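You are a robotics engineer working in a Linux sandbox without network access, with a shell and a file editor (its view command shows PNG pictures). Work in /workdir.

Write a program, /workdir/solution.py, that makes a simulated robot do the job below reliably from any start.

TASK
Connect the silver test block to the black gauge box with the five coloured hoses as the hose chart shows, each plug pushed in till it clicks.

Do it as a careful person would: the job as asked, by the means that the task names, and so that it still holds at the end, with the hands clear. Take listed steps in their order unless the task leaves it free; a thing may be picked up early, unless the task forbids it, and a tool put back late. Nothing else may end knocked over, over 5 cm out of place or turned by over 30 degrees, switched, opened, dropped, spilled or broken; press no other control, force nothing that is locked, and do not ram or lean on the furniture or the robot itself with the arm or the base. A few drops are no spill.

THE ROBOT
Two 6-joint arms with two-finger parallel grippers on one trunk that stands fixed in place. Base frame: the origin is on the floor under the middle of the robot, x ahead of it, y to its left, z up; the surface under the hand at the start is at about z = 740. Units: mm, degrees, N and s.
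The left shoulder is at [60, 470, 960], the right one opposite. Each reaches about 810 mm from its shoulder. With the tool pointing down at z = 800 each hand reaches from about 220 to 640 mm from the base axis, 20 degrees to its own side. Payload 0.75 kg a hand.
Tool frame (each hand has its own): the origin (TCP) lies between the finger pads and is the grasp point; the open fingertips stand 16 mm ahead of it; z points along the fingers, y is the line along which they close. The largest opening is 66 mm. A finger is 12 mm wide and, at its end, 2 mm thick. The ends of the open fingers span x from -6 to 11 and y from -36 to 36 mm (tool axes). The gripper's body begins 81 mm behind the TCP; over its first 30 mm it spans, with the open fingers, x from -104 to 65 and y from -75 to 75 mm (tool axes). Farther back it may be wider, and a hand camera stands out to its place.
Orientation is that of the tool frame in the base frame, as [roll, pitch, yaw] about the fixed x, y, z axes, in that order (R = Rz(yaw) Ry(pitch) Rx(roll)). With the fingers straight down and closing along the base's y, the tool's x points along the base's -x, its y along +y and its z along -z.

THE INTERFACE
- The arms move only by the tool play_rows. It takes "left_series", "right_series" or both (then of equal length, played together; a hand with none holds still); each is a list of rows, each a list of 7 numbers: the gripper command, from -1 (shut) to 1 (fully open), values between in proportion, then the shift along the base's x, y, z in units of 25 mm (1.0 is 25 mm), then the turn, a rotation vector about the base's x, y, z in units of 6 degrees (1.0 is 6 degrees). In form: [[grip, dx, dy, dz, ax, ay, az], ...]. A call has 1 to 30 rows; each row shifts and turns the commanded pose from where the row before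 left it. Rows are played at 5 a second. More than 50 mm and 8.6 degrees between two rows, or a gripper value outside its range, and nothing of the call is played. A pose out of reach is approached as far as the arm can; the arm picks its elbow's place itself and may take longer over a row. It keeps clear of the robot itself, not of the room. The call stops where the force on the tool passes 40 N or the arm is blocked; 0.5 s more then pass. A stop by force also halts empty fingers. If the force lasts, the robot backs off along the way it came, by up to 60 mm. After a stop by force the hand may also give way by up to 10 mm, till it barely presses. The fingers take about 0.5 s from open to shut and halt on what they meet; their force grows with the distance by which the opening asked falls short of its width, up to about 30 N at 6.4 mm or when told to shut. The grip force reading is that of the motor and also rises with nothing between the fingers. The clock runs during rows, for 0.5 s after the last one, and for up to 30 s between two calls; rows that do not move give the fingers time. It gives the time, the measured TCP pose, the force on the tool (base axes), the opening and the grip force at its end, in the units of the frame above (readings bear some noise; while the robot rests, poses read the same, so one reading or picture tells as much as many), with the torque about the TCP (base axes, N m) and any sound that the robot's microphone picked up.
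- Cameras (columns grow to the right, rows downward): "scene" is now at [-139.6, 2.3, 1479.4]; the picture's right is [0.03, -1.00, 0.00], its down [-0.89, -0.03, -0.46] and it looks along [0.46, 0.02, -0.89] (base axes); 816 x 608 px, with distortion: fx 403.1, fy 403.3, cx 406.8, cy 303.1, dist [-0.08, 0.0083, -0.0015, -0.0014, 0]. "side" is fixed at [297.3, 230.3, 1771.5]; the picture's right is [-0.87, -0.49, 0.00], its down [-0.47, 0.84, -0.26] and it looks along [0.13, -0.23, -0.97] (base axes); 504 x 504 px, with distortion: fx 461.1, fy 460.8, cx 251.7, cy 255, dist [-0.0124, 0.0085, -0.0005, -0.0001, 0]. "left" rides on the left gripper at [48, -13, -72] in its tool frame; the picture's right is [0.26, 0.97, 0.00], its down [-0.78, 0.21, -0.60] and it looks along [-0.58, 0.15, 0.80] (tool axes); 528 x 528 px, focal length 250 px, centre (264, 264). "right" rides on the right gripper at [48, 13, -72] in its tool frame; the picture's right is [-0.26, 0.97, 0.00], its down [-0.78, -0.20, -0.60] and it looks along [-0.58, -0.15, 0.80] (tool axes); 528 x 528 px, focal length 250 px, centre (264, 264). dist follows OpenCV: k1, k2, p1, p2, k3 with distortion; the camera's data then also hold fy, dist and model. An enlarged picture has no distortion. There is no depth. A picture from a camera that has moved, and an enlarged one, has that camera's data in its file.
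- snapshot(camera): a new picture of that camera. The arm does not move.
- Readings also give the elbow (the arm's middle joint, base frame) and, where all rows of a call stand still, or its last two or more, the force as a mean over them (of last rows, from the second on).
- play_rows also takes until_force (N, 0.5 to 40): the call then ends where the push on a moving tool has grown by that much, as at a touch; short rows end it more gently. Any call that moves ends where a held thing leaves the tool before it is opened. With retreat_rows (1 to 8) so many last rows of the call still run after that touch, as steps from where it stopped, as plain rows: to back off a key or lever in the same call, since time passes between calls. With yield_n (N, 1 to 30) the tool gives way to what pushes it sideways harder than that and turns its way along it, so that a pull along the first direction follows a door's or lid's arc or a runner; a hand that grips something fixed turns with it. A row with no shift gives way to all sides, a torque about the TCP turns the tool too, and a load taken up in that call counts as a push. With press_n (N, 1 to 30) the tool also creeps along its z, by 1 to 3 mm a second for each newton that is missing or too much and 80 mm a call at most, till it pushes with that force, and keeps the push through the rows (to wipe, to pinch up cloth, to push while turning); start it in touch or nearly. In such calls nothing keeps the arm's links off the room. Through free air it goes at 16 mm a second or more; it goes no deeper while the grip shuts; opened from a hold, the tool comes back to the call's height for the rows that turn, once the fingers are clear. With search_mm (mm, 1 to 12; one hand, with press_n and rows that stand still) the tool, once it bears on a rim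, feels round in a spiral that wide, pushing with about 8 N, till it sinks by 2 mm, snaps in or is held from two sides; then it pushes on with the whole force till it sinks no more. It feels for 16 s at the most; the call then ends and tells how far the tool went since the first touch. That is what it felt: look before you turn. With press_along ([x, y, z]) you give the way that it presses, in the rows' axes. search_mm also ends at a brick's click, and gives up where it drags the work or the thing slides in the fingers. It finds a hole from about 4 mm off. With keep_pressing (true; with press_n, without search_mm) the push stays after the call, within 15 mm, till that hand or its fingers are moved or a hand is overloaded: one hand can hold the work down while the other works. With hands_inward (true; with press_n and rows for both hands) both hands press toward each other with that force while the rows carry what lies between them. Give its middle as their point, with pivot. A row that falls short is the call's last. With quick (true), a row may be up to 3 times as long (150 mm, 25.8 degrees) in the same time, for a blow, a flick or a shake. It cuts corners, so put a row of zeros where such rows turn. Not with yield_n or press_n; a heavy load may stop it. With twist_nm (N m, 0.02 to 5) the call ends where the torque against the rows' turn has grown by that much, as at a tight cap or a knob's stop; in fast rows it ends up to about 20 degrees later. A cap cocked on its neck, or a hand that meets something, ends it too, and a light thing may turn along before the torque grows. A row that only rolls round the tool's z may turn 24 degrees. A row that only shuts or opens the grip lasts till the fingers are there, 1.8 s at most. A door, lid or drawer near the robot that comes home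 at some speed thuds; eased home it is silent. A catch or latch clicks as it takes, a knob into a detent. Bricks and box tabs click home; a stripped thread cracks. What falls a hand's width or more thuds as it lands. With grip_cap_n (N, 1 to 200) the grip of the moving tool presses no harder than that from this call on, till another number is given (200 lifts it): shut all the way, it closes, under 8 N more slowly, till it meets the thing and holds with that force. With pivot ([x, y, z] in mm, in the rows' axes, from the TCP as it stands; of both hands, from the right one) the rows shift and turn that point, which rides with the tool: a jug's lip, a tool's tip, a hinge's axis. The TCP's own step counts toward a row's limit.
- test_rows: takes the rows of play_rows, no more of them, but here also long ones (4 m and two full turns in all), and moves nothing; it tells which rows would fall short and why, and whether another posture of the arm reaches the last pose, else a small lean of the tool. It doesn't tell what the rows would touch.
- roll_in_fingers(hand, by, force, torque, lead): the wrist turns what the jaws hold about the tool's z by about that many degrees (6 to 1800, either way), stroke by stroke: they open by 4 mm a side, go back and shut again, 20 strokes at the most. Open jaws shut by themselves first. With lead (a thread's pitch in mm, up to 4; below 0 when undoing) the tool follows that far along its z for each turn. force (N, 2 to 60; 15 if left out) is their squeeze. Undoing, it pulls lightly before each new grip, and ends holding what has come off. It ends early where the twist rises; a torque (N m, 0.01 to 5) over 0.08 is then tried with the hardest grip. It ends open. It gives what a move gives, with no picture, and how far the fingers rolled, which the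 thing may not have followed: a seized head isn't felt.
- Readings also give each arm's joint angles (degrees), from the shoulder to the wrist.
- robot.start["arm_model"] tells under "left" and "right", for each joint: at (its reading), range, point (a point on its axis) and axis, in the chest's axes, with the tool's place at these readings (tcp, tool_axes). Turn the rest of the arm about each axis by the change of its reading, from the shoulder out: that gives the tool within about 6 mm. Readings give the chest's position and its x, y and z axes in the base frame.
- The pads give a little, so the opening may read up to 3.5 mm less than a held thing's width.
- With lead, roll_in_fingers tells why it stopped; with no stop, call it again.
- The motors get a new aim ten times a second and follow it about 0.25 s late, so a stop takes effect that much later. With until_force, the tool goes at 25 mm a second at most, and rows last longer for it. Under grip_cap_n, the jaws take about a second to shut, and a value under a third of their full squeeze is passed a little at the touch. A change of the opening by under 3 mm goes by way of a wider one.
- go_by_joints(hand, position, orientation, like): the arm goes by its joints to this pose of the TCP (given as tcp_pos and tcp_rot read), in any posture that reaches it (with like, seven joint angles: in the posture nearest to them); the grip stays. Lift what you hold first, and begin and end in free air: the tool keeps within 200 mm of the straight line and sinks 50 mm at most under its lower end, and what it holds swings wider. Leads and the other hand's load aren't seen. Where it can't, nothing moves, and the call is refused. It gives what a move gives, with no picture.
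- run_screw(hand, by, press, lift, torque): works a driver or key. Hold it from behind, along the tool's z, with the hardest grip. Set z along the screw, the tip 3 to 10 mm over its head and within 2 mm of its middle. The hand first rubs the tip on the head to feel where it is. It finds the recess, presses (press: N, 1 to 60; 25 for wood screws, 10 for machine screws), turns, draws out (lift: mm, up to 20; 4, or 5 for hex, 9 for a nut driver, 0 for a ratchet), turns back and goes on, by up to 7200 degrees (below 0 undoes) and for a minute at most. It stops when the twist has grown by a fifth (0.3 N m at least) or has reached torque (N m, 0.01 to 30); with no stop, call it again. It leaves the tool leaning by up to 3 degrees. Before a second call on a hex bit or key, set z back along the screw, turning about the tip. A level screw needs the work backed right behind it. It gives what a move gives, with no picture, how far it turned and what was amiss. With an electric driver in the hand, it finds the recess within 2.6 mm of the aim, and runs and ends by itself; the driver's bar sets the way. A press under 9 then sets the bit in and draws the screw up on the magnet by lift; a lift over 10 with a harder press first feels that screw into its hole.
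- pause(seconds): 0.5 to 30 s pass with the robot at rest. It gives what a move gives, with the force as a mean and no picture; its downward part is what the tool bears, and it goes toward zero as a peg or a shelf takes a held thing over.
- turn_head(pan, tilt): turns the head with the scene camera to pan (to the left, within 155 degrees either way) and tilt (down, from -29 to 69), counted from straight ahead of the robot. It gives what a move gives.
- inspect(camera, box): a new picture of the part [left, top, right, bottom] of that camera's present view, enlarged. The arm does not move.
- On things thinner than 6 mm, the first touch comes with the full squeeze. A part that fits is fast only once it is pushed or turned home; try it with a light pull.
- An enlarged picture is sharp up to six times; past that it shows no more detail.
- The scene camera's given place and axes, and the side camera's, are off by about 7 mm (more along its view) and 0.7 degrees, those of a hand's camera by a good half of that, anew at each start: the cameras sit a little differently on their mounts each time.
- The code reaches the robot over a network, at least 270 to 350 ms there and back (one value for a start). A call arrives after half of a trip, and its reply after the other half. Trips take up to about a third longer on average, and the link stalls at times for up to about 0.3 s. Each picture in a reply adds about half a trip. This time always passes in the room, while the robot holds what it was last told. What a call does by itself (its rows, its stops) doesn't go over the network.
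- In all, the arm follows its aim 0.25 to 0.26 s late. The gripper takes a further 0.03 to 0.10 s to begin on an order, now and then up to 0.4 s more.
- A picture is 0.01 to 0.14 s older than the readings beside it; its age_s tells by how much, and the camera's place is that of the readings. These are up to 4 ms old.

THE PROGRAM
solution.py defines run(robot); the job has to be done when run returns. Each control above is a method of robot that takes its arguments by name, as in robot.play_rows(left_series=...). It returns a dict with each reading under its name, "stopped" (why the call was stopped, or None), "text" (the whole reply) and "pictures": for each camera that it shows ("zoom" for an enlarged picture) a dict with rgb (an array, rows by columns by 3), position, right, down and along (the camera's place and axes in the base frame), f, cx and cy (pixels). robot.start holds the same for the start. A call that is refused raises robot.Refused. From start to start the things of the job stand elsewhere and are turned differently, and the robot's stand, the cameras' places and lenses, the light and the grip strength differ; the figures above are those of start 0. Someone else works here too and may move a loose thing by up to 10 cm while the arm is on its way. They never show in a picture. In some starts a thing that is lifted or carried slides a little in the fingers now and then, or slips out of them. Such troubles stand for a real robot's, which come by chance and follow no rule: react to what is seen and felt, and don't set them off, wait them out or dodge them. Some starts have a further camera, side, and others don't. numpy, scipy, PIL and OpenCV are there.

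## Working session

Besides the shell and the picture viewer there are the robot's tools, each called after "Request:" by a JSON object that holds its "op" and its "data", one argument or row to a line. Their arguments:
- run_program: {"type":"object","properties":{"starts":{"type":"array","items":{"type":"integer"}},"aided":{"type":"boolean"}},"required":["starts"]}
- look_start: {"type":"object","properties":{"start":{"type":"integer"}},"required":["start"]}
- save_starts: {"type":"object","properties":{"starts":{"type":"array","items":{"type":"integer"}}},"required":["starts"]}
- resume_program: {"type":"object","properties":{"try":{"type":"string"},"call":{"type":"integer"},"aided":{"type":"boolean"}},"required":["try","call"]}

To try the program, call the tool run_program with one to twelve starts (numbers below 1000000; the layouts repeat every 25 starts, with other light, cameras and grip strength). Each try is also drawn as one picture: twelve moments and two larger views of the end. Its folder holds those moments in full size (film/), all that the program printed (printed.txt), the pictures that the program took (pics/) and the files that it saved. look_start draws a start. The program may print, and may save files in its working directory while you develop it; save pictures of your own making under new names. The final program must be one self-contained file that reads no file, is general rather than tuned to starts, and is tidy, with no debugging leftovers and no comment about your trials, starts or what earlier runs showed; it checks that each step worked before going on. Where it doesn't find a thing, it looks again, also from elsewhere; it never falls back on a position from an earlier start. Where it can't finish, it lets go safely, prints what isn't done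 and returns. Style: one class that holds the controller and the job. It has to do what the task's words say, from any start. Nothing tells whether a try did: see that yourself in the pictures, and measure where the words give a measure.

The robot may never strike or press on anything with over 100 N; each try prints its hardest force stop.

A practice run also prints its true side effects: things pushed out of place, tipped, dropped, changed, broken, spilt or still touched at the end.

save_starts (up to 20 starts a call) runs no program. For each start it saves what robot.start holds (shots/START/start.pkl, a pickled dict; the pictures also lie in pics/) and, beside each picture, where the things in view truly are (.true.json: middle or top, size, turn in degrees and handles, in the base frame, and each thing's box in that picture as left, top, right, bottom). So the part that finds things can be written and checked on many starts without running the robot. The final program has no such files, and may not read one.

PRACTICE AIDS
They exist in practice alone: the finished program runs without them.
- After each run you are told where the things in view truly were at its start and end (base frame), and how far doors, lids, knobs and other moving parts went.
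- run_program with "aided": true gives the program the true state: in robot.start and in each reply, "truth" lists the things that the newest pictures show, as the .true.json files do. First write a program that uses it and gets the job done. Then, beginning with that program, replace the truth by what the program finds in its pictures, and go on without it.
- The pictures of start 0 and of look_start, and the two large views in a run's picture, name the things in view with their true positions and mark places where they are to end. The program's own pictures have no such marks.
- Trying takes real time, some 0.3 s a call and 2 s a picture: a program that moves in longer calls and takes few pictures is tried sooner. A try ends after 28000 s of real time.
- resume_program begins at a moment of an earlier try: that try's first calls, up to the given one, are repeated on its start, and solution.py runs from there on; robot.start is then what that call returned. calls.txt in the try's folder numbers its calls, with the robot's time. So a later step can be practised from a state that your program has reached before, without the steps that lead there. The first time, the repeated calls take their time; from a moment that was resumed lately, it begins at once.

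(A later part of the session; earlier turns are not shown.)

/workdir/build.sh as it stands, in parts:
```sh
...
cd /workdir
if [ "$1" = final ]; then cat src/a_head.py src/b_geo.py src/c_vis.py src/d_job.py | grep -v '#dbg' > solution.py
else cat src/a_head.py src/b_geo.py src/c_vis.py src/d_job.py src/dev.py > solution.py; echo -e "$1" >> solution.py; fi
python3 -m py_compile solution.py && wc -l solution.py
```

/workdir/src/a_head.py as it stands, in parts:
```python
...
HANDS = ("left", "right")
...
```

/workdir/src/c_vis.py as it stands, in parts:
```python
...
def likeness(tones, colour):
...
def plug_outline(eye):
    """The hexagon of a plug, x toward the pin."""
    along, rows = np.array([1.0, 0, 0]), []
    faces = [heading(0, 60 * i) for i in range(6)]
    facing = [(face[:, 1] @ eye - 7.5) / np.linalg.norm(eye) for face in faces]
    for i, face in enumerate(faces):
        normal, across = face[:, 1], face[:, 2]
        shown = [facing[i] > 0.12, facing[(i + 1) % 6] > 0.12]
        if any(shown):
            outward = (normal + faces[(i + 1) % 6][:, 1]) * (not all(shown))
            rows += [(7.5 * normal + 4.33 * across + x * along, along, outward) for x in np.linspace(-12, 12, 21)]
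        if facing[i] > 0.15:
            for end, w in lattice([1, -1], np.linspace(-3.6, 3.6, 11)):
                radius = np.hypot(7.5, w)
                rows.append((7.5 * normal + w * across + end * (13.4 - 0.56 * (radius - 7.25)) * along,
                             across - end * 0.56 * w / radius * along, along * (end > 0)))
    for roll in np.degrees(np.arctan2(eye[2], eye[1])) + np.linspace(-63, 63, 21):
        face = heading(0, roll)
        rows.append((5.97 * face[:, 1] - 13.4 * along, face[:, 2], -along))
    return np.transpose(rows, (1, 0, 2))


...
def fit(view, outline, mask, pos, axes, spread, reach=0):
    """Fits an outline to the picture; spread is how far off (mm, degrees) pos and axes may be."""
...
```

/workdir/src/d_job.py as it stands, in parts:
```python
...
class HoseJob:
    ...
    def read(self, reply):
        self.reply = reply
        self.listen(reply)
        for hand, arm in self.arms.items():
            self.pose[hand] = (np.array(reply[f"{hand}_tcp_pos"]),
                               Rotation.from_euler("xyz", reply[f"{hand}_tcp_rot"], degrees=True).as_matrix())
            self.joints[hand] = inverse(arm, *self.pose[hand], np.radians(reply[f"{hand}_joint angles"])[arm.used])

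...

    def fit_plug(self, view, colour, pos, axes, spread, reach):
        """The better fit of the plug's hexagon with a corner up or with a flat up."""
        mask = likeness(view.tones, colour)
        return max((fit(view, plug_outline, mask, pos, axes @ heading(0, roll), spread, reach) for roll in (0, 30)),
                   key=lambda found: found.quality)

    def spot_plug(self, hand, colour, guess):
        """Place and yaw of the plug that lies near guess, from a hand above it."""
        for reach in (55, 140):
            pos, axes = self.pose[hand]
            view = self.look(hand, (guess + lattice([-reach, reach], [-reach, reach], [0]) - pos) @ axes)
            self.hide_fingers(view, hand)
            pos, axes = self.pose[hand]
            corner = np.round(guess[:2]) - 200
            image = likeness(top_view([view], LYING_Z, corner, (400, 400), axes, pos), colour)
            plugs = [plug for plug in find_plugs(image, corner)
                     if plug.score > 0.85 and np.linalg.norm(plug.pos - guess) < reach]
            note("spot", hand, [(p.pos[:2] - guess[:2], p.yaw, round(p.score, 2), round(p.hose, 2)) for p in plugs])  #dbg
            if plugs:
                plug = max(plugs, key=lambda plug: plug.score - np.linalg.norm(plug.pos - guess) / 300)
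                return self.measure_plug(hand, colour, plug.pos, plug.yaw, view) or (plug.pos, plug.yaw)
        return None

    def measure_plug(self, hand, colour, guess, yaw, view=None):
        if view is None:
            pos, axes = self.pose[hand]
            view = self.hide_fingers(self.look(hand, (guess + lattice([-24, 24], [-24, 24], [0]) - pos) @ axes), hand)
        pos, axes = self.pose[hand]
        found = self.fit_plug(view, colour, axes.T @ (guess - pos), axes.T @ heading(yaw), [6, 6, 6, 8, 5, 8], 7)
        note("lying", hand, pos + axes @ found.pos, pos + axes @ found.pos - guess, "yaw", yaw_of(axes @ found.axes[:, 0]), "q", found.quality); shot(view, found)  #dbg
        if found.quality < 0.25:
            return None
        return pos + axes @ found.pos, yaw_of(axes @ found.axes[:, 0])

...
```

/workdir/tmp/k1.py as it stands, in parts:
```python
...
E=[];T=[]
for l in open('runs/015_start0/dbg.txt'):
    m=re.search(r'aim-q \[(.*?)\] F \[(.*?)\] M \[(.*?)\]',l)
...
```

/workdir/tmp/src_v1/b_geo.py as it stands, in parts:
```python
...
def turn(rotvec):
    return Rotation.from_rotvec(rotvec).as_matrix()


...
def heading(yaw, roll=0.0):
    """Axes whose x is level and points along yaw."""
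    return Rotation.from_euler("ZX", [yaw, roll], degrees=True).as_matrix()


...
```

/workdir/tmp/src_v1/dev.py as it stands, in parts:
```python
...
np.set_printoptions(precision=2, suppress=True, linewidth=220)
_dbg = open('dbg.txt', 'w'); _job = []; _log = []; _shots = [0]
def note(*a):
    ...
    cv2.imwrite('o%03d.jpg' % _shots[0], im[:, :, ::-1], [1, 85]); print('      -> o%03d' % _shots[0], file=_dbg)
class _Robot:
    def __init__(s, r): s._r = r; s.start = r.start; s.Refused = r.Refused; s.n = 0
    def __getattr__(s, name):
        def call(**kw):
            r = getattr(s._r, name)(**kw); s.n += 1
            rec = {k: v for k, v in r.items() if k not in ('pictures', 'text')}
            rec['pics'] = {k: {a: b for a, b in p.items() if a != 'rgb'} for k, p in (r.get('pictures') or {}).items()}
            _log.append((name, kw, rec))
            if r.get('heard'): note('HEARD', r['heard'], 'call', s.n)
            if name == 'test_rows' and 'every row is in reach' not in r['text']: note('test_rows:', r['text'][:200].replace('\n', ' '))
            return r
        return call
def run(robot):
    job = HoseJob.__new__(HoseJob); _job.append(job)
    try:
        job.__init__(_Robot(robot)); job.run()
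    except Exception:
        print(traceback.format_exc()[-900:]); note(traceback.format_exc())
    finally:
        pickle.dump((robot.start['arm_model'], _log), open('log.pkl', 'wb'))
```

```bash
cd /workdir && cat > tmp/ed.py <<'EOF'
def sub(path, old, new):
    s=open(path).read(); assert s.count(old)==1,(old,s.count(old)); open(path,'w').write(s.replace(old,new))
def cut(path, start, end, new):
    s=open(path).read(); i=s.index(start); j=s.index(end,i); open(path,'w').write(s[:i]+new+s[j:])
H,G,V,J,D='src/a_head.py','src/b_geo.py','src/c_vis.py','src/d_job.py','src/dev.py'
EOF
python3 - <<'EOF'
exec(open('tmp/ed.py').read())
cut(J,'    def fit_plug','    def spot_plug','')
s=open(J).read().replace('self.fit_plug(','fit_plug('); open(J,'w').write(s)
sub(V,'np.linspace(-63, 63, 21)','np.linspace(-90, 90, 31)')
open(V,'a').write('''def fit_plug(view, colour, pos, axes, spread, reach):
    """The best fit of a plug's hexagon, begun with a corner or a flat up and at several tilts."""
    keep(view, colour, pos, axes, spread, reach)  #dbg
    mask = likeness(view.tones, colour)
    return max((fit(view, plug_outline, mask, pos, axes @ turn([0, tilt, 0]) @ heading(0, roll), spread, reach)
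                for roll in (0, 30) for tilt in np.radians([0, -1, 1]) * spread[4] * 0.8),
               key=lambda found: found.quality)


''')
sub(D,'class _Robot:','''_kept = []; _zooms = [0]
def keep(view, *args):
    _kept.append((_zooms[0] - 1, _job[0].reply['t'], {h: _job[0].reply[h + '_finger_gap'] for h in HANDS}, dict(_job[0].mat), view.pos, view.axes, view.f, view.centre, bool(view.clear.min() < 1), args))
class _Robot:''')
sub(D,"s.n += 1\n","s.n += 1; _zooms[0] += name == 'inspect'\n")
sub(D,"        pickle.dump((robot","        pickle.dump(_kept, open('kept.pkl', 'wb'))\n        pickle.dump((robot")
sub(D,"_dbg = open","cv2.setNumThreads(1)\n_dbg = open")
EOF
tail -25 src/c_vis.py | head -12; ./build.sh "ROUNDS=8"
```

```text
        for _ in range(5):
            miss = misses(np.zeros(6))
            jacobian = np.transpose([(misses(1e-4 * e) - miss) / 1e-4 for e in np.eye(6)])
            weight = 0.3 * sure / (max(0.5, span / 6) ** 2 + miss ** 2)
            strayed = np.r_[first_axes.T @ (pos - first_pos), turn_between(np.eye(3), first_axes.T @ axes)]
            normal = jacobian.T @ (jacobian * weight[:, None]) + np.diag(prior)
            change = -np.linalg.solve(normal, jacobian.T @ (weight * miss) + prior * strayed)
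            pos, axes = pos + first_axes @ change[:3], axes @ turn(change[3:])
    support = sure / (1 + (misses(np.zeros(6)) / 0.8) ** 2)
    shown = sample(view.clear, pixels[None]).mean()
    return SimpleNamespace(pos=pos, axes=axes, shown=shown, quality=support.mean() / max(shown, 0.3),
1065 solution.py
```

Request:
{"op": "run_program", "data": {
  "starts": [0,1,2,3,4,5,6,7,8,9,10,11],
  "aided": true
}}

```text
start 0: the program ran to its end; ended at 529 s after 362 calls; force stops 0; side effects: none; picture: runs/024_start0/film.png
truly, at the start (base frame, mm): blue test hose middle [419.0, 43.0, 743.0]; blue test plug middle [413.0, 317.0, 749.0], turned 9.0 degrees; blue test plug middle [413.0, -231.0, 749.0], turned 169.0 degrees; green test hose middle [271.0, -36.0, 743.0]; green test plug middle [274.0, 238.0, 749.0], turned 170.0 degrees; green test plug middle [268.0, -310.0, 749.0], turned 0.0 degrees; red test hose middle [396.0, -43.0, 743.0]; red test plug middle [402.0, 232.0, 749.0], turned 162.0 degrees; red test plug middle [397.0, -317.0, 749.0], turned 173.0 degrees; yellow test hose middle [449.0, -39.0, 743.0]; yellow test plug middle [458.0, 235.0, 749.0], turned -1.0 degrees; yellow test plug middle [441.0, -313.0, 749.0], turned 1.0 degrees; white test hose middle [328.0, 29.0, 743.0]; white test plug middle [327.0, 304.0, 749.0], turned 171.0 degrees; white test plug middle [329.0, -244.0, 749.0], turned 1.0 degrees; black gauge box middle [551.0, -132.0, 776.0], turned -82.0 degrees
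truly, at the end (base frame, mm): blue test hose middle [399.0, 66.0, 749.0]; blue test plug middle [505.0, 274.0, 776.0], turned 5.0 degrees; blue test plug middle [409.0, -202.0, 748.0], turned -171.0 degrees; green test hose middle [393.0, 35.0, 761.0]; green test plug middle [512.0, 225.0, 776.0], turned -82.0 degrees; green test plug middle [495.0, -141.0, 776.0], turned -80.0 degrees; red test hose middle [372.0, 42.0, 753.0]; red test plug middle [517.0, 175.0, 776.0], turned 19.0 degrees; red test plug middle [486.0, -86.0, 776.0], turned 115.0 degrees; yellow test hose middle [411.0, -70.0, 755.0]; yellow test plug middle [523.0, 126.0, 776.0], turned -79.0 degrees; yellow test plug middle [510.0, -249.0, 776.0], turned 121.0 degrees; white test hose middle [386.0, -64.0, 757.0]; white test plug middle [529.0, 76.0, 776.0], turned -84.0 degrees; white test plug middle [502.0, -195.0, 776.0], turned -104.0 degrees; blue check valve middle [360.0, -491.0, 755.0], turned 130.0 degrees
Not connected: blue hose at the gauge box

start 1: the program ran to its end; ended at 509 s after 362 calls; force stops 0; side effects: none; picture: runs/024_start1/film.png
truly, at the start (base frame, mm): blue test hose middle [451.0, -59.0, 744.0]; blue test plug middle [507.0, 206.0, 748.0], turned -179.0 degrees; blue test plug middle [425.0, -326.0, 747.0], turned 10.0 degrees; green test hose middle [304.0, -88.0, 743.0]; green test plug middle [289.0, 185.0, 749.0], turned 174.0 degrees; green test plug middle [319.0, -362.0, 749.0], turned 4.0 degrees; red test hose middle [385.0, -81.0, 743.0]; red test plug middle [379.0, 193.0, 749.0], turned 5.0 degrees; red test plug middle [391.0, -355.0, 749.0], turned 2.0 degrees; yellow test hose middle [463.0, -45.0, 743.0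]; yellow test plug middle [462.0, 229.0, 749.0], turned -179.0 degrees; yellow test plug middle [462.0, -319.0, 749.0], turned 1.0 degrees; white test hose middle [360.0, -14.0, 743.0]; white test plug middle [366.0, 260.0, 749.0], turned 153.0 degrees; white test plug middle [353.0, -288.0, 749.0], turned 0.0 degrees; silver test block middle [612.0, 133.0, 773.0], turned -78.0 degrees
truly, at the end (base frame, mm): blue test hose middle [435.0, 57.0, 756.0]; blue test plug middle [539.0, 220.0, 776.0], turned 101.0 degrees; blue test plug middle [583.0, -84.0, 776.0], turned 77.0 degrees; green test hose middle [432.0, 0.0, 761.0]; green test plug middle [550.0, 171.0, 776.0], turned 173.0 degrees; green test plug middle [550.0, -188.0, 776.0], turned -26.0 degrees; red test hose middle [431.0, -15.0, 756.0]; red test plug middle [560.0, 122.0, 776.0], turned -74.0 degrees; red test plug middle [566.0, -136.0, 776.0], turned -111.0 degrees; yellow test hose middle [429.0, -103.0, 757.0]; yellow test plug middle [570.0, 73.0, 775.0], turned -75.0 degrees; yellow test plug middle [516.0, -293.0, 776.0], turned 73.0 degrees; white test hose middle [425.0, -96.0, 759.0]; white test plug middle [582.0, 25.0, 776.0], turned -78.0 degrees; white test plug middle [533.0, -241.0, 776.0], turned -107.0 degrees; red check valve middle [360.0, -484.0, 755.0], turned 170.0 degrees
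All five hoses are connected.

start 2: the program ran to its end; ended at 565 s after 401 calls; force stops 0; side effects: none; picture: runs/024_start2/film.png
truly, at the start (base frame, mm): blue test hose middle [363.0, 66.0, 743.0]; blue test plug middle [364.0, 340.0, 749.0], turned 1.0 degrees; blue test plug middle [363.0, -208.0, 749.0], turned 2.0 degrees; green test hose middle [225.0, 77.0, 743.0]; green test plug middle [218.0, 351.0, 749.0], turned 175.0 degrees; green test plug middle [232.0, -197.0, 749.0], turned 2.0 degrees; red test hose middle [302.0, -36.0, 744.0]; red test plug middle [335.0, 236.0, 748.0], turned 178.0 degrees; red test plug middle [263.0, -307.0, 747.0], turned -8.0 degrees; yellow test hose middle [411.0, 94.0, 743.0]; yellow test plug middle [427.0, 368.0, 749.0], turned -3.0 degrees; yellow test plug middle [394.0, -179.0, 749.0], turned 2.0 degrees; white test hose middle [296.0, 50.0, 743.0]; white test plug middle [304.0, 320.0, 749.0], turned -14.0 degrees; white test plug middle [290.0, -219.0, 749.0], turned -13.0 degrees; black gauge box middle [515.0, -73.0, 776.0], turned -100.0 degrees
truly, at the end (base frame, mm): blue test hose middle [368.0, 201.0, 757.0]; blue test plug middle [504.0, 339.0, 776.0], turned -57.0 degrees; blue test plug middle [486.0, 41.0, 776.0], turned -99.0 degrees; green test hose middle [371.0, 119.0, 764.0]; green test plug middle [503.0, 289.0, 776.0], turned -92.0 degrees; green test plug middle [470.0, -67.0, 776.0], turned -55.0 degrees; red test hose middle [357.0, 130.0, 754.0]; red test plug middle [501.0, 239.0, 776.0], turned 87.0 degrees; red test plug middle [478.0, -13.0, 776.0], turned 178.0 degrees; yellow test hose middle [366.0, 20.0, 755.0]; yellow test plug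 middle [499.0, 189.0, 776.0], turned 45.0 degrees; yellow test plug middle [453.0, -176.0, 776.0], turned -106.0 degrees; white test hose middle [350.0, 24.0, 757.0]; white test plug middle [498.0, 139.0, 776.0], turned 89.0 degrees; white test plug middle [462.0, -122.0, 776.0], turned 82.0 degrees; blue check valve middle [310.0, -441.0, 755.0], turned 130.0 degrees
All five hoses are connected.

start 3: the program ran to its end; ended at 400 s after 284 calls; force stops 0; side effects: none; picture: runs/024_start3/film.png
truly, at the start (base frame, mm): blue test hose middle [380.0, 94.0, 743.0]; blue test plug middle [381.0, 368.0, 749.0], turned 1.0 degrees; blue test plug middle [380.0, -180.0, 749.0], turned 2.0 degrees; green test hose middle [241.0, -16.0, 743.0]; green test plug middle [245.0, 258.0, 749.0], turned 170.0 degrees; green test plug middle [237.0, -290.0, 749.0], turned 0.0 degrees; red test hose middle [350.0, 21.0, 743.0]; red test plug middle [344.0, 295.0, 749.0], turned 5.0 degrees; red test plug middle [355.0, -252.0, 749.0], turned 2.0 degrees; yellow test hose middle [413.0, 56.0, 743.0]; yellow test plug middle [413.0, 330.0, 749.0], turned 1.0 degrees; yellow test plug middle [413.0, -219.0, 749.0], turned 3.0 degrees; white test hose middle [301.0, 71.0, 743.0]; white test plug middle [312.0, 345.0, 749.0], turned 168.0 degrees; white test plug middle [289.0, -203.0, 749.0], turned -2.0 degrees; black gauge box middle [510.0, -90.0, 776.0], turned -98.0 degrees
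truly, at the end (base frame, mm): blue test hose middle [320.0, 168.0, 755.0]; blue test plug middle [428.0, 323.0, 776.0], turned 35.0 degrees; blue test plug middle [468.0, 26.0, 776.0], turned -99.0 degrees; green test hose middle [227.0, -67.0, 695.0]; green test plug middle [135.0, -63.0, 478.0], turned 48.0 degrees; green test plug middle [454.0, -83.0, 776.0], turned -97.0 degrees; red test hose middle [324.0, 120.0, 760.0]; red test plug middle [437.0, 224.0, 776.0], turned 95.0 degrees; red test plug middle [460.0, -28.0, 776.0], turned -100.0 degrees; yellow test hose middle [422.0, 56.0, 743.0]; yellow test plug middle [413.0, 329.0, 749.0], turned 180.0 degrees; yellow test plug middle [413.0, -218.0, 749.0], turned 175.0 degrees; white test hose middle [315.0, 4.0, 755.0]; white test plug middle [448.0, 124.0, 775.0], turned 19.0 degrees; white test plug middle [445.0, -137.0, 776.0], turned 96.0 degrees; blue check valve middle [310.0, -441.0, 755.0], turned 130.0 degrees
Not connected: green hose at the test block, yellow hose at the test block, yellow hose at the gauge box

start 4: the program ran to its end; ended at 512 s after 324 calls; force stops 1, the hardest at 40 N; side effects: none; picture: runs/024_start4/film.png
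truly, at the start (base frame, mm): blue test hose middle [426.0, 91.0, 745.0]; blue test plug middle [413.0, 363.0, 747.0], turned 0.0 degrees; blue test plug middle [426.0, -182.0, 748.0], turned 176.0 degrees; green test hose middle [296.0, 62.0, 743.0]; green test plug middle [283.0, 336.0, 749.0], turned 173.0 degrees; green test plug middle [308.0, -212.0, 749.0], turned 3.0 degrees; red test hose middle [459.0, 108.0, 743.0]; red test plug middle [493.0, 376.0, 749.0], turned -175.0 degrees; red test plug middle [374.0, -152.0, 749.0], turned 158.0 degrees; yellow test hose middle [578.0, 41.0, 743.0]; yellow test plug middle [512.0, 307.0, 749.0], turned 14.0 degrees; yellow test plug middle [645.0, -225.0, 749.0], turned -166.0 degrees; white test hose middle [332.0, 133.0, 743.0]; white test plug middle [343.0, 407.0, 749.0], turned 168.0 degrees; white test plug middle [321.0, -141.0, 749.0], turned -1.0 degrees; silver test block middle [623.0, 267.0, 773.0], turned -88.0 degrees
truly, at the end (base frame, mm): blue test hose middle [432.0, -123.0, 747.0]; blue test plug middle [408.0, -7.0, 748.0], turned -175.0 degrees; blue test plug middle [379.0, 17.0, 748.0], turned -160.0 degrees; green test hose middle [401.0, 41.0, 758.0]; green test plug middle [494.0, 240.0, 776.0], turned 27.0 degrees; green test plug middle [517.0, -56.0, 776.0], turned -103.0 degrees; red test hose middle [442.0, 110.0, 744.0]; red test plug middle [479.0, 381.0, 748.0], turned 174.0 degrees; red test plug middle [369.0, -151.0, 747.0], turned -19.0 degrees; yellow test hose middle [577.0, 25.0, 743.0]; yellow test plug middle [480.0, 275.0, 749.0], turned 12.0 degrees; yellow test plug middle [647.0, -236.0, 749.0], turned -168.0 degrees; white test hose middle [334.0, -242.0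, 751.0]; white test plug middle [505.0, -109.0, 776.0], turned 79.0 degrees; white test plug middle [320.0, -480.0, 747.0], turned 51.0 degrees; blue check valve middle [360.0, -391.0, 755.0], turned 130.0 degrees
Not connected: blue hose at the gauge box, red hose at the test block, red hose at the gauge box, yellow hose at the test block, yellow hose at the gauge box

start 5: the program ran to its end; ended at 491 s after 357 calls; force stops 0; side effects: none; picture: runs/024_start5/film.png
truly, at the start (base frame, mm): blue test hose middle [421.0, 80.0, 743.0]; blue test plug middle [421.0, 354.0, 749.0], turned 1.0 degrees; blue test plug middle [421.0, -195.0, 749.0], turned 2.0 degrees; green test hose middle [289.0, 41.0, 743.0]; green test plug middle [287.0, 315.0, 749.0], turned 171.0 degrees; green test plug middle [290.0, -233.0, 749.0], turned 1.0 degrees; red test hose middle [385.0, 62.0, 743.0]; red test plug middle [387.0, 336.0, 749.0], turned 4.0 degrees; red test plug middle [382.0, -212.0, 749.0], turned 0.0 degrees; yellow test hose middle [463.0, 56.0, 743.0]; yellow test plug middle [463.0, 330.0, 749.0], turned 1.0 degrees; yellow test plug middle [463.0, -219.0, 749.0], turned 3.0 degrees; white test hose middle [331.0, 68.0, 743.0]; white test plug middle [319.0, 342.0, 749.0], turned 173.0 degrees; white test plug middle [344.0, -205.0, 749.0], turned 4.0 degrees; silver test block middle [576.0, 241.0, 773.0], turned -68.0 degrees
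truly, at the end (base frame, mm): blue test hose middle [381.0, 145.0, 755.0]; blue test plug middle [490.0, 315.0, 776.0], turned -14.0 degrees; blue test plug middle [520.0, 25.0, 776.0], turned -80.0 degrees; green test hose middle [411.0, 71.0, 763.0]; green test plug middle [509.0, 269.0, 776.0], turned 160.0 degrees; green test plug middle [543.0, -82.0, 776.0], turned -69.0 degrees; red test hose middle [398.0, 79.0, 756.0]; red test plug middle [527.0, 222.0, 776.0], turned -68.0 degrees; red test plug middle [532.0, -29.0, 776.0], turned -79.0 degrees; yellow test hose middle [447.0, -29.0, 755.0]; yellow test plug middle [546.0, 175.0, 776.0], turned 84.0 degrees; yellow test plug middle [565.0, -190.0, 776.0], turned -107.0 degrees; white test hose middle [430.0, -23.0, 758.0]; white test plug middle [564.0, 129.0, 776.0], turned -71.0 degrees; white test plug middle [555.0, -137.0, 776.0], turned -92.0 degrees; blue check valve middle [360.0, -441.0, 755.0], turned 130.0 degrees
All five hoses are connected.

start 6: the program ran to its end; ended at 397 s after 287 calls; force stops 0; side effects: none; picture: runs/024_start6/film.png
truly, at the start (base frame, mm): blue test hose middle [363.0, 112.0, 743.0]; blue test plug middle [364.0, 386.0, 749.0], turned 1.0 degrees; blue test plug middle [363.0, -162.0, 749.0], turned 2.0 degrees; green test hose middle [231.0, 119.0, 743.0]; green test plug middle [232.0, 393.0, 749.0], turned 170.0 degrees; green test plug middle [230.0, -155.0, 749.0], turned 1.0 degrees; red test hose middle [329.0, 105.0, 743.0]; red test plug middle [329.0, 380.0, 749.0], turned 2.0 degrees; red test plug middle [329.0, -169.0, 749.0], turned 1.0 degrees; yellow test hose middle [486.0, 49.0, 743.0]; yellow test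 plug middle [506.0, 323.0, 749.0], turned -3.0 degrees; yellow test plug middle [466.0, -224.0, 749.0], turned 2.0 degrees; white test hose middle [284.0, 117.0, 743.0]; white test plug middle [290.0, 391.0, 749.0], turned 169.0 degrees; white test plug middle [278.0, -157.0, 749.0], turned 0.0 degrees; black gauge box middle [553.0, -34.0, 776.0], turned -95.0 degrees
truly, at the end (base frame, mm): blue test hose middle [394.0, 242.0, 756.0]; blue test plug middle [532.0, 385.0, 776.0], turned -72.0 degrees; blue test plug middle [505.0, 78.0, 776.0], turned -95.0 degrees; green test hose middle [221.0, 119.0, 743.0]; green test plug middle [232.0, 392.0, 749.0], turned -1.0 degrees; green test plug middle [231.0, -154.0, 749.0], turned 2.0 degrees; red test hose middle [385.0, 168.0, 756.0]; red test plug middle [529.0, 285.0, 776.0], turned 88.0 degrees; red test plug middle [503.0, 23.0, 776.0], turned -102.0 degrees; yellow test hose middle [406.0, 52.0, 753.0]; yellow test plug middle [529.0, 235.0, 776.0], turned 88.0 degrees; yellow test plug middle [493.0, -142.0, 776.0], turned -108.0 degrees; white test hose middle [377.0, 66.0, 752.0]; white test plug middle [528.0, 185.0, 776.0], turned 117.0 degrees; white test plug middle [485.0, -100.0, 748.0], turned 78.0 degrees; black gauge box middle [557.0, -35.0, 776.0], turned -93.0 degrees
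Traceback (most recent call last):
  File "solution.py", line 1059, in run
    job.__init__(_Robot(robot)); job.run()
                                 ~~~~~~~^^
  File "solution.py", line 1013, in run
    self.connect(colour, hoses[colour].plugs)
    ~~~~~~~~~~~~^^^^^^^^^^^^^^^^^^^^^^^^^^^^^
  File "solution.py", line 997, in connect
    if not self.plug_in(hand, colour) and hand in self.held:
           ~~~~~~~~~~~~^^^^^^^^^^^^^^
  File "solution.py", line 962, in plug_in
    self.move({hand: (self.mouth(hand, socket) - 25 * self.boxes[hand].axes[:, 0], self.pose[hand][1])}, step=6)
                      ~~~~~~~~~~^^^^^^^^^^^^^^
  File "solution.py", line 872, in mouth
    plug = self.held[hand]
           ~~~~~~~~~^^^^^^
KeyError: 'right'

start 7: the program ran to its end; ended at 605 s after 430 calls; force stops 0; side effects: none; picture: runs/024_start7/film.png
truly, at the start (base frame, mm): blue test hose middle [467.0, 29.0, 745.0]; blue test plug middle [418.0, 297.0, 747.0], turned 4.0 degrees; blue test plug middle [493.0, -238.0, 748.0], turned 172.0 degrees; green test hose middle [313.0, -75.0, 743.0]; green test plug middle [313.0, 198.0, 749.0], turned -179.0 degrees; green test plug middle [313.0, -349.0, 749.0], turned -1.0 degrees; red test hose middle [391.0, -6.0, 743.0]; red test plug middle [377.0, 268.0, 749.0], turned 7.0 degrees; red test plug middle [404.0, -280.0, 749.0], turned 4.0 degrees; yellow test hose middle [490.0, -46.0, 746.0]; yellow test plug middle [478.0, 225.0, 748.0], turned 179.0 degrees; yellow test plug middle [506.0, -318.0, 747.0], turned -3.0 degrees; white test hose middle [310.0, -31.0, 745.0]; white test plug middle [266.0, 237.0, 747.0], turned 0.0 degrees; white test plug middle [362.0, -298.0, 748.0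], turned -178.0 degrees; blue check valve middle [360.0, -377.0, 755.0], turned 90.0 degrees
truly, at the end (base frame, mm): blue test hose middle [452.0, 83.0, 758.0]; blue test plug middle [540.0, 274.0, 776.0], turned -79.0 degrees; blue test plug middle [569.0, -7.0, 776.0], turned -91.0 degrees; green test hose middle [451.0, 50.0, 757.0]; green test plug middle [547.0, 225.0, 775.0], turned 41.0 degrees; green test plug middle [559.0, -115.0, 775.0], turned -105.0 degrees; red test hose middle [429.0, 53.0, 756.0]; red test plug middle [556.0, 176.0, 776.0], turned -76.0 degrees; red test plug middle [564.0, -61.0, 775.0], turned -100.0 degrees; yellow test hose middle [465.0, -12.0, 761.0]; yellow test plug middle [564.0, 126.0, 777.0], turned 102.0 degrees; yellow test plug middle [548.0, -223.0, 776.0], turned -118.0 degrees; white test hose middle [456.0, -4.0, 761.0]; white test plug middle [572.0, 77.0, 776.0], turned -81.0 degrees; white test plug middle [554.0, -170.0, 776.0], turned -96.0 degrees; blue check valve middle [360.0, -491.0, 755.0], turned 130.0 degrees
All five hoses are connected.

start 8: the program ran to its end; ended at 535 s after 389 calls; force stops 7, the hardest at 60 N; side effects: none; picture: runs/024_start8/film.png
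truly, at the start (base frame, mm): blue test hose middle [371.0, 84.0, 743.0]; blue test plug middle [370.0, 358.0, 749.0], turned 1.0 degrees; blue test plug middle [372.0, -190.0, 749.0], turned 2.0 degrees; green test hose middle [233.0, 57.0, 743.0]; green test plug middle [223.0, 331.0, 749.0], turned 173.0 degrees; green test plug middle [243.0, -217.0, 749.0], turned 3.0 degrees; red test hose middle [327.0, 54.0, 743.0]; red test plug middle [327.0, 328.0, 749.0], turned 5.0 degrees; red test plug middle [326.0, -220.0, 749.0], turned 1.0 degrees; yellow test hose middle [528.0, -23.0, 743.0]; yellow test plug middle [471.0, 245.0, 749.0], turned 13.0 degrees; yellow test plug middle [584.0, -291.0, 749.0], turned 70.0 degrees; white test hose middle [286.0, 85.0, 743.0]; white test plug middle [295.0, 358.0, 749.0], turned 169.0 degrees; white test plug middle [277.0, -189.0, 749.0], turned -1.0 degrees; black gauge box middle [529.0, -81.0, 778.0], turned -84.0 degrees
truly, at the end (base frame, mm): blue test hose middle [388.0, 241.0, 753.0]; blue test plug middle [518.0, 332.0, 776.0], turned 25.0 degrees; blue test plug middle [506.0, 80.0, 779.0], turned -126.0 degrees; green test hose middle [357.0, 186.0, 758.0]; green test plug middle [519.0, 282.0, 775.0], turned 51.0 degrees; green test plug middle [435.0, -3.0, 780.0], turned -127.0 degrees; red test hose middle [361.0, 163.0, 760.0]; red test plug middle [519.0, 232.0, 776.0], turned -39.0 degrees; red test plug middle [470.0, 38.0, 780.0], turned -129.0 degrees; yellow test hose middle [466.0, -8.0, 748.0]; yellow test plug middle [521.0, 181.0, 776.0], turned 73.0 degrees; yellow test plug middle [379.0, -199.0, 751.0], turned -71.0 degrees; white test hose middle [342.0, 110.0, 761.0]; white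 test plug middle [522.0, 132.0, 776.0], turned -90.0 degrees; white test plug middle [398.0, -45.0, 780.0], turned -129.0 degrees; blue check valve middle [310.0, -441.0, 755.0], turned 130.0 degrees
Not connected: yellow hose at the gauge box

start 9: the program ran to its end; ended at 536 s after 392 calls; force stops 0; side effects: none; picture: runs/024_start9/film.png
truly, at the start (base frame, mm): blue test hose middle [375.0, 16.0, 745.0]; blue test plug middle [366.0, 291.0, 747.0], turned 3.0 degrees; blue test plug middle [385.0, -258.0, 748.0], turned -174.0 degrees; green test hose middle [233.0, 0.0, 743.0]; green test plug middle [232.0, 274.0, 749.0], turned 171.0 degrees; green test plug middle [234.0, -274.0, 749.0], turned 1.0 degrees; red test hose middle [340.0, -48.0, 743.0]; red test plug middle [310.0, 223.0, 749.0], turned 0.0 degrees; red test plug middle [374.0, -319.0, 749.0], turned 4.0 degrees; yellow test hose middle [329.0, -71.0, 748.0]; yellow test plug middle [407.0, 191.0, 747.0], turned 162.0 degrees; yellow test plug middle [291.0, -341.0, 747.0], turned -4.0 degrees; white test hose middle [365.0, 44.0, 746.0]; white test plug middle [301.0, 310.0, 747.0], turned 12.0 degrees; white test plug middle [429.0, -222.0, 748.0], turned -165.0 degrees; silver test block middle [491.0, 166.0, 773.0], turned -90.0 degrees
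truly, at the end (base frame, mm): blue test hose middle [350.0, 79.0, 757.0]; blue test plug middle [438.0, 266.0, 776.0], turned -89.0 degrees; blue test plug middle [468.0, -43.0, 776.0], turned -82.0 degrees; green test hose middle [355.0, 28.0, 758.0]; green test plug middle [439.0, 216.0, 776.0], turned -27.0 degrees; green test plug middle [480.0, -151.0, 776.0], turned 120.0 degrees; red test hose middle [327.0, 27.0, 756.0]; red test plug middle [439.0, 166.0, 776.0], turned -102.0 degrees; red test plug middle [474.0, -97.0, 776.0], turned -115.0 degrees; yellow test hose middle [361.0, -83.0, 757.0]; yellow test plug middle [439.0, 115.0, 776.0], turned -87.0 degrees; yellow test plug middle [492.0, -261.0, 776.0], turned -86.0 degrees; white test hose middle [357.0, -37.0, 757.0]; white test plug middle [440.0, 66.0, 776.0], turned -91.0 degrees; white test plug middle [485.0, -206.0, 776.0], turned -85.0 degrees; blue check valve middle [310.0, -491.0, 755.0], turned 130.0 degrees
All five hoses are connected.

start 10: the program ran to its end; ended at 344 s after 256 calls; force stops 0; side effects: th block is still touched; picture: runs/024_start10/film.png
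truly, at the start (base frame, mm): blue test hose middle [370.0, 48.0, 743.0]; blue test plug middle [368.0, 322.0, 749.0], turned 10.0 degrees; blue test plug middle [370.0, -226.0, 749.0], turned 1.0 degrees; green test hose middle [245.0, -77.0, 745.0]; green test plug middle [282.0, 194.0, 747.0], turned 170.0 degrees; green test plug middle [249.0, -349.0, 747.0], turned 7.0 degrees; red test hose middle [350.0, -22.0, 743.0]; red test plug middle [339.0, 252.0, 749.0], turned 175.0 degrees; red test plug middle [364.0, -295.0, 749.0], turned 4.0 degrees; yellow test hose middle [419.0, 5.0, 743.0]; yellow test plug middle [422.0, 279.0, 749.0], turned 0.0 degrees; yellow test plug middle [416.0, -269.0, 749.0], turned 5.0 degrees; white test hose middle [243.0, 14.0, 744.0]; white test plug middle [225.0, 279.0, 747.0], turned 167.0 degrees; white test plug middle [258.0, -251.0, 747.0], turned -15.0 degrees; silver test block middle [508.0, 184.0, 773.0], turned -94.0 degrees
truly, at the end (base frame, mm): blue test hose middle [356.0, 139.0, 757.0]; blue test plug middle [479.0, 282.0, 776.0], turned -70.0 degrees; blue test plug middle [482.0, -25.0, 776.0], turned -98.0 degrees; green test hose middle [235.0, -76.0, 745.0]; green test plug middle [214.0, 197.0, 747.0], turned -169.0 degrees; green test plug middle [249.0, -349.0, 747.0], turned 7.0 degrees; red test hose middle [349.0, 35.0, 755.0]; red test plug middle [479.0, 183.0, 776.0], turned 87.0 degrees; red test plug middle [474.0, -80.0, 776.0], turned 83.0 degrees; yellow test hose middle [378.0, -26.0, 747.0]; yellow test plug middle [438.0, 155.0, 752.0], turned -169.0 degrees; yellow test plug middle [415.0, -292.0, 747.0], turned -174.0 degrees; white test hose middle [241.0, 14.0, 744.0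]; white test plug middle [214.0, 280.0, 747.0], turned 171.0 degrees; white test plug middle [258.0, -251.0, 747.0], turned -15.0 degrees; silver test block middle [532.0, 182.0, 773.0], turned -90.0 degrees
Traceback (most recent call last):
  File "solution.py", line 1059, in run
    job.__init__(_Robot(robot)); job.run()
                                 ~~~~~~~^^
  File "solution.py", line 1013, in run
    self.connect(colour, hoses[colour].plugs)
    ~~~~~~~~~~~~^^^^^^^^^^^^^^^^^^^^^^^^^^^^^
  File "solution.py", line 997, in connect
    if not self.plug_in(hand, colour) and hand in self.held:
           ~~~~~~~~~~~~^^^^^^^^^^^^^^
  File "solution.py", line 962, in plug_in
    self.move({hand: (self.mouth(hand, socket) - 25 * self.boxes[hand].axes[:, 0], self.pose[hand][1])}, step=6)
                      ~~~~~~~~~~^^^^^^^^^^^^^^
  File "solution.py", line 872, in mouth
    plug = self.held[hand]
           ~~~~~~~~~^^^^^^
KeyError: 'left'

start 11: the program ran to its end; ended at 498 s after 366 calls; force stops 0; side effects: none; picture: runs/024_start11/film.png
truly, at the start (base frame, mm): blue test hose middle [351.0, 34.0, 745.0]; blue test plug middle [401.0, 302.0, 747.0], turned -2.0 degrees; blue test plug middle [283.0, -232.0, 748.0], turned 167.0 degrees; green test hose middle [268.0, 135.0, 743.0]; green test plug middle [263.0, 409.0, 749.0], turned 155.0 degrees; green test plug middle [273.0, -139.0, 749.0], turned 2.0 degrees; red test hose middle [399.0, 142.0, 745.0]; red test plug middle [416.0, 415.0, 747.0], turned -3.0 degrees; red test plug middle [382.0, -131.0, 748.0], turned -180.0 degrees; yellow test hose middle [449.0, 49.0, 743.0]; yellow test plug middle [485.0, 321.0, 749.0], turned -7.0 degrees; yellow test plug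 middle [413.0, -223.0, 749.0], turned -2.0 degrees; white test hose middle [329.0, 116.0, 744.0]; white test plug middle [346.0, 390.0, 749.0], turned -1.0 degrees; white test plug middle [311.0, -157.0, 749.0], turned -74.0 degrees; silver test block middle [578.0, 283.0, 773.0], turned -99.0 degrees
truly, at the end (base frame, mm): blue test hose middle [415.0, 249.0, 757.0]; blue test plug middle [545.0, 390.0, 775.0], turned 76.0 degrees; blue test plug middle [526.0, 85.0, 777.0], turned -91.0 degrees; green test hose middle [482.0, 216.0, 778.0]; green test plug middle [535.0, 340.0, 775.0], turned 34.0 degrees; green test plug middle [509.0, -22.0, 776.0], turned -103.0 degrees; red test hose middle [391.0, 179.0, 761.0]; red test plug middle [527.0, 292.0, 776.0], turned -99.0 degrees; red test plug middle [518.0, 31.0, 776.0], turned -97.0 degrees; yellow test hose middle [402.0, 66.0, 754.0]; yellow test plug middle [520.0, 242.0, 775.0], turned -51.0 degrees; yellow test plug middle [495.0, -132.0, 776.0], turned 99.0 degrees; white test hose middle [379.0, 78.0, 754.0]; white test plug middle [511.0, 193.0, 775.0], turned 13.0 degrees; white test plug middle [502.0, -78.0, 776.0], turned -104.0 degrees; blue check valve middle [360.0, -391.0, 755.0], turned 130.0 degrees
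All five hoses are connected.
```

```bash
cd /workdir; cp -r src tmp/src_v3; cat > tmp/s.py <<'EOF'
# s.py run [starts] : compact story of each try
import sys,glob,re
for d in sorted(glob.glob(f'runs/{sys.argv[1]}_start*'),key=lambda d:int(d.split('start')[1])):
    s=d.split('start')[1]
    if sys.argv[2:] and s not in sys.argv[2:]: continue
    out=[]
    for l in open(d+'/dbg.txt'):
        w=l.split()
        if '====' in l: out.append(f'\n   [{w[0]} {" ".join(w[3:])}]')
        elif 'RESULT' in l:
            ok='click True' in l; a=re.findall(r'\[([^\]]*)\]',l)[-1].split()
            out.append(w[3][0].upper()+('+' if ok else ('s' if 'seated True' in l else 'x'))+('' if ok and abs(float(a[0])-9.7)<1.5 and max(abs(float(x)) for x in a[1:])<1.2 else '@%s(%.1f,%.1f,%.1f)'%(w[0],*map(float,a))))
        elif len(w)>1 and w[1].isupper() and w[1] not in('HEARD',) and w[1].isalpha(): out.append(w[1]+'@'+w[0])
        elif 'HEARD' in l and 'snap' not in l: out.append(w[2]+'@'+w[0])
        elif 'spot' in l and '[]' in l: out.append('nospot'+w[2][0])
        elif 'Traceback' in l: out.append('CRASH')
    print(s,' '.join(out).replace('\n   ',''))
EOF
python3 tmp/s.py 024
```

```text
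0 [10.7 yellow] Lx@62.6(0.9,-1.0,1.3) L+ R+@132.4(12.3,-0.3,0.8) [141.8 red] L+@198.0(11.2,0.1,-0.5) R+@236.1(13.1,-1.2,-0.7) [245.6 blue] nospotr EMPTY@278.9 L+@313.7(11.2,-0.1,-0.3) [330.3 white] L+ R+@420.1(11.2,-0.4,-0.4) [429.6 green] L+ R+
1 [13.1 blue] L+ R+ [115.0 red] L+ R+ [212.5 yellow] L+ R+ [310.3 white] L+ R+ [412.9 green] L+ R+
2 [10.7 yellow] L+ R+@101.5(20.9,-3.4,3.2) [110.1 blue] L+ Rx@191.5(3.9,0.5,1.1) R+ [233.1 red] L+ R+@333.1(15.0,1.8,8.1) [342.7 white] L+ R+@431.9(9.2,0.3,1.8) [441.6 green] R+ [502.7 green] L+
3 [10.7 blue] L+ R+ [111.0 red] L+ R+ [206.8 white] L+ R+ [307.9 green] Rx@355.1(5.4,0.5,0.5) R+
4 [10.5 blue] L+ Rx@95.7(-1.6,0.7,11.4) pop@115.2 [118.9 red] nospotr nospotr [134.1 white] STOPPED@151.3 Ls@206.2(22.6,-1.6,3.4) L+@239.9(13.3,-0.2,0.9) [264.8 green] L+@318.1(11.5,0.4,-0.3) R+@357.9(9.1,-0.8,4.1) [367.5 red] EMPTY@386.3 pop@386.3 STOPPED@390.2 [390.2 white] thud@390.2 R+@448.3(7.0,0.3,1.8) [457.6 blue] EMPTY@485.1 [498.7 yellow]
5 [10.5 yellow] L+@67.3(13.7,-0.1,-0.3) R+ [107.8 blue] L+ R+ [202.3 red] L+@257.1(10.3,-1.2,-0.8) R+@290.7(11.2,0.1,-0.5) [300.4 white] L+ R+@389.0(11.7,-0.5,-0.1) [398.6 green] L+@448.7(8.6,-1.5,0.6) R+
6 [10.6 yellow] L+ R+ [105.5 blue] L+ R+@193.5(11.5,0.1,-0.1) [203.3 red] L+ R+ [297.0 white] L+ Rs@396.0(25.6,-5.5,2.9) EMPTY@396.0 CRASH
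7 [10.6 red] L+@62.0(5.3,-2.4,2.7) Rs@110.8(18.0,0.4,7.5) R+@144.9(11.6,-1.1,-0.9) [154.5 white] Lx@203.8(-2.4,-2.9,-2.4) L+ R+ [279.7 green] L+@339.1(12.7,1.3,0.1) R+ [383.1 yellow] STOPPED@401.9 EMPTY@401.9 R+ [444.7 blue] L+ R+@535.2(10.7,-1.6,1.0) [545.0 yellow] L+
8 [10.5 blue] L+ R+ [103.8 yellow] STOPPED@126.6 L+ STOPPED@173.4 STOPPED@178.0 [186.2 red] STOPPED@208.7 L+ STOPPED@246.2 STOPPED@248.7 STOPPED@251.2 [264.6 white] L+@322.5(13.4,-0.3,1.7) R+@358.7(22.6,-3.6,0.2) [368.2 green] L+ R+@460.4(12.4,0.2,0.8) [469.8 red] R+@523.9(22.9,-2.0,1.2)
9 [10.6 green] L+ R+ [115.8 blue] L+ R+ [216.6 yellow] L+@273.8(11.5,0.3,0.1) R+@309.1(11.8,-0.2,0.8) [318.2 white] L+ R+@426.4(19.0,-7.4,15.0) [435.7 red] L+ R+
10 [10.3 blue] Ls@74.5(32.7,2.5,7.9) L+@110.4(18.9,0.1,1.7) Rx@141.0(2.9,1.3,1.5) R+ [180.6 red] L+ R+@267.6(7.6,1.1,0.4) [276.7 yellow] Ls@343.9(36.8,-7.2,13.7) EMPTY@343.9 CRASH
11 [10.5 yellow] L+ R+ [103.6 white] L+ R+@201.0(14.9,-2.4,3.4) [210.9 green] L+ R+ [309.1 red] L+ R+ [403.9 blue] L+@457.8(13.7,0.4,-0.3) R+
```

```bash
cd /workdir && cat > tmp/w.sh <<'EOF'
#!/bin/bash
# w.sh run_start t0 t1 [exclude-regex]
awk -v a=$2 -v b=$3 '$1=="->"{if(p)printf " %s", $2; next} {p=($1>=a && $1<=b)} p{printf "\n%s",$0}' runs/$1/dbg.txt | grep -v "${4:- move \| glide \|  at }" | sed 's/np.float32//g; s/array//g; s/  */ /g' | cut -c1-${5:-170}
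EOF
chmod +x tmp/w.sh; tmp/w.sh 024_start2 81 102; tmp/w.sh 024_start10 48 75;  tmp/w.sh 024_start6 370 396
```

```text
 85.0 lined [57.3 0.4 0.16] q [ 45.04 32.63 102.16 -29.38 33.23 79.88]
 86.3 slide F 0.0 [-1.64 0.85 -0.08] lead [-0.36 -0.87 -0.45 0.01 -0.55 -0.51] [-4.1, 0.7, -6.0] 
 87.5 slide F 1.4 [-0.57 0.69 0.17] lead [-0.57 -0.93 -0.57 -0.09 -0.48 -0.43] [-4.8, 1.0, -7.6] 
 88.8 slide F 2.1 [0.45 0.81 0.21] lead [-0.76 -0.96 -0.69 -0.03 -0.41 -0.69] [-6.2, 1.3, -7.8] 
 90.0 slide F 2.9 [1.6 0.75 0.07] lead [-0.83 -1.04 -0.65 -0.55 -0.55 0.39] [-8.9, -1.1, -8.7] 
 91.2 slide F 3.6 [3.76 0.86 0.7 ] lead [-0.98 -1.07 -0.72 -0.13 -0.43 -0.49] [-4.8, 2.3, -6.9] 
 92.5 slide F 3.6 [4.27 0.86 0.56] lead [-1.13 -1.08 -0.65 -0.41 -0.84 -0.11] [-10.6, -1.3, -5.8] 
 93.8 slide F 4.8 [5.08 0.84 0.67] lead [-1.37 -1.18 -0.66 -0.59 -0.95 -0.36] [-14.0, 0.6, -6.4] 
 95.1 slide F 5.8 [7.31 0.49 1.01] lead [-1.36 -1.21 -0.74 -0.78 -0.78 0.18] [-13.3, -0.8, -7.9] 
 96.3 slide F 5.8 [13.75 -1.22 1.81] lead [-0.73 -1.21 -0.63 -0.94 -0.4 0.76] [-7.3, 1.1, -10.1] 
 97.6 press [14.25 -1.15 1.92] lead [-1.13 -1.36 -0.72 -1.24 -0.52 0.72] [-13.5, -0.2, -6.3] 
 97.6 HEARD snap call 70
 98.9 press [19.74 -2.95 3.26] lead [-1.03 -1.47 -0.82 -0.62 -0.17 0.33] [-7.1, 1.1, -12.0] snap
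101.5 RESULT yellow right lean [22. 0.] seated True click True [20.88 -3.44 3.23]
101.5 held right [ 5.88 -0.67 8.44] pitch 23.80 yaw 1.61 q 0.41 gap 13.90 o023
101.5 socket right q 0.05 shown 0.09 sd [1.05 0.2 1.07] [0.75 0.75 0.75] rel [ 3.29 -1.05 -4.55] o024

 50.2 lined [57.25 -0.36 -2.29] q [ 26.72 26.27 112.67 -9.03 28.16 25.07]
 51.4 slide F 0.0 [-5.16 -0.16 -3.4 ] lead [-0.25 1.25 -0.75 0.19 0.38 -0.3 ] [-23.7, 6.7, 5.7] 
 52.6 slide F 1.5 [-4.9 -0.2 -3.59] lead [-0.41 1.03 -0.74 0.09 -0.1 -0.32] [-26.3, 7.9, 6.1] 
 53.8 slide F 2.8 [-4.73 -0.28 -3.77] lead [-0.52 0.84 -0.79 -0.19 -0.5 -0.14] [-28.5, 6.9, 6.9] 
 55.1 slide F 4.3 [-3.41 -0.14 -3.73] lead [-0.6 0.62 -0.83 -0.19 -0.62 -0.28] [-30.9, 9.1, 5.8] 
 56.3 slide F 4.9 [-1.97 -0.44 -3.59] lead [-0.7 0.59 -0.94 -0.11 -0.58 -0.44] [-31.9, 8.0, 5.4] 
 57.5 slide F 5.3 [ 0.17 -0.01 -2.95] lead [-0.77 0.63 -1.1 0.42 -0.4 -0.76] [-28.4, 7.1, 6.8] 
 58.7 slide F 5.3 [ 3.23 0.03 -2.42] lead [-0.72 0.67 -1.13 0.51 -0.1 -0.89] [-31.8, 7.8, 5.4] 
 59.9 slide F 5.3 [ 5.15 -0.13 -2.32] lead [-0.74 0.68 -1.13 0.52 -0.12 -0.92] [-33.0, 8.9, 5.6] 
 61.1 slide F 5.4 [ 9.83 0.03 -1.06] lead [-0.61 0.65 -0.86 0.58 0.04 -0.92] [-24.8, 5.1, 5.7] 
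 62.3 press [16.38 0.47 1.53] lead [-0.47 0.33 -0.48 0.74 0.23 -0.85] [-15.7, 2.8, -2.0] 
 67.2 press [22.12 0.1 4. ] lead [-0.04 -0.27 0.21 0.41 0.37 -0.22] [-7.5, 0.9, 0.2] 
 68.4 press [22.21 0.16 4.1 ] lead [-0.21 -0.45 0.01 0.21 -0.01 -0.06] [-14.0, 3.9, 0.8] 
 69.6 press [22.91 0.43 4.44] lead [-0.32 -0.64 -0.15 -0.02 -0.3 0. ] [-11.1, 1.5, -3.7] 
 70.8 press [25.8 1.03 5.65] lead [-0.39 -0.82 -0.33 0.4 -0.06 -0.38] [-16.8, 4.1, -1.4] 
 72.1 press [30.59 2.07 7.95] lead [-0.34 -1.03 -0.24 0.86 0.14 -0.66] [-11.4, 4.0, -12.5] 
 74.5 RESULT blue left lean [22. 0.] seated True click False [32.74 2.54 7.88]
 74.5 held left [10.11 0.58 10.41] pitch 23.54 yaw -1.46 q 0.38 gap 14.00 o015
 74.5 socket left q 0.05 shown 0.55 sd [0.93 0.13 1.11] [0.74 0.74 0.73] rel [-1.61 -3.05 -4.37] o016

372.3 lined [57.06 -1.15 -5.08] q [ 54.5 45.01 82.61 -49.1 43.88 88.25]
373.6 slide F 0.0 [ 0.16 0.05 -0.43] lead [-0.18 1.04 -0.28 0.27 0.16 -0.34] [-6.1, -8.8, 4.3] 
374.8 slide F 0.0 [ 2.42 -0.99 -0.42] lead [-0.12 1.1 -0.41 0.33 0.14 -0.36] [-8.0, -8.9, 3.6] 
376.0 slide F 0.0 [ 4.41 -0.61 -0.52] lead [-0.13 1.08 -0.38 0.34 0.2 -0.29] [-8.3, -8.6, 3.6] 
377.3 slide F 0.0 [ 6.41 -0.5 -0.82] lead [-0.14 1.02 -0.35 0.35 0.2 -0.32] [-7.3, -8.8, 4.0] 
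378.5 slide F 0.0 [ 7.91 -0.53 -1.03] lead [-0.17 1.06 -0.47 0.4 0.28 -0.5 ] [-6.9, -8.7, 3.5] 
379.8 slide F 0.4 [ 9.21 -0.96 -0.7 ] lead [-0.24 1.16 -0.6 0.18 0.28 -0.35] [-8.1, -10.1, 4.9] 
381.0 press [ 9.43 -0.66 -0.95] lead [-0.74 0.88 -0.3 -0.63 -0.1 -0.12] [-15.0, -12.1, 4.3] 
382.3 press [ 9.57 -0.39 -1.24] lead [-1.16 0.77 -0.3 -1.42 -0.14 0.67] [-15.8, -5.9, 2.8] 
383.6 press [ 9.75 -0.33 -1.4 ] lead [-1.69 0.58 -0.35 -1.66 -0.23 0.05] [-19.4, -9.9, 3.8] 
384.8 press [10.11 -0.43 -2.1 ] lead [-2.19 0.42 -0.62 -1.63 -0.11 0.07] [-21.1, -6.9, 3.4] 
386.1 press [13.37 -1.05 -1.37] lead [-2.36 0.2 -0.37 -2.09 -0.18 0.86] [-24.2, -9.1, 1.0] 
387.3 press [16.68 -1.83 -0.39] lead [-2.53 0.13 -0.51 -2.03 0.19 0.64] [-20.6, -3.5, -0.1] 
392.3 press [20.49 -3.66 0.01] lead [-0.02 -0.12 -0.01 -0.4 0.23 0.47] [-0.2, 0.9, -0.4] 
393.5 press [25.54 -5.72 2.8 ] lead [-0.03 -0.19 0.25 -0.64 0.06 0.57] [-0.6, -0.3, -0.9] 
396.0 RESULT white right lean [22. 0.] seated True click False [25.6 -5.45 2.92]
396.0 EMPTY right 0.00
396.0 Traceback (most recent call last):
```

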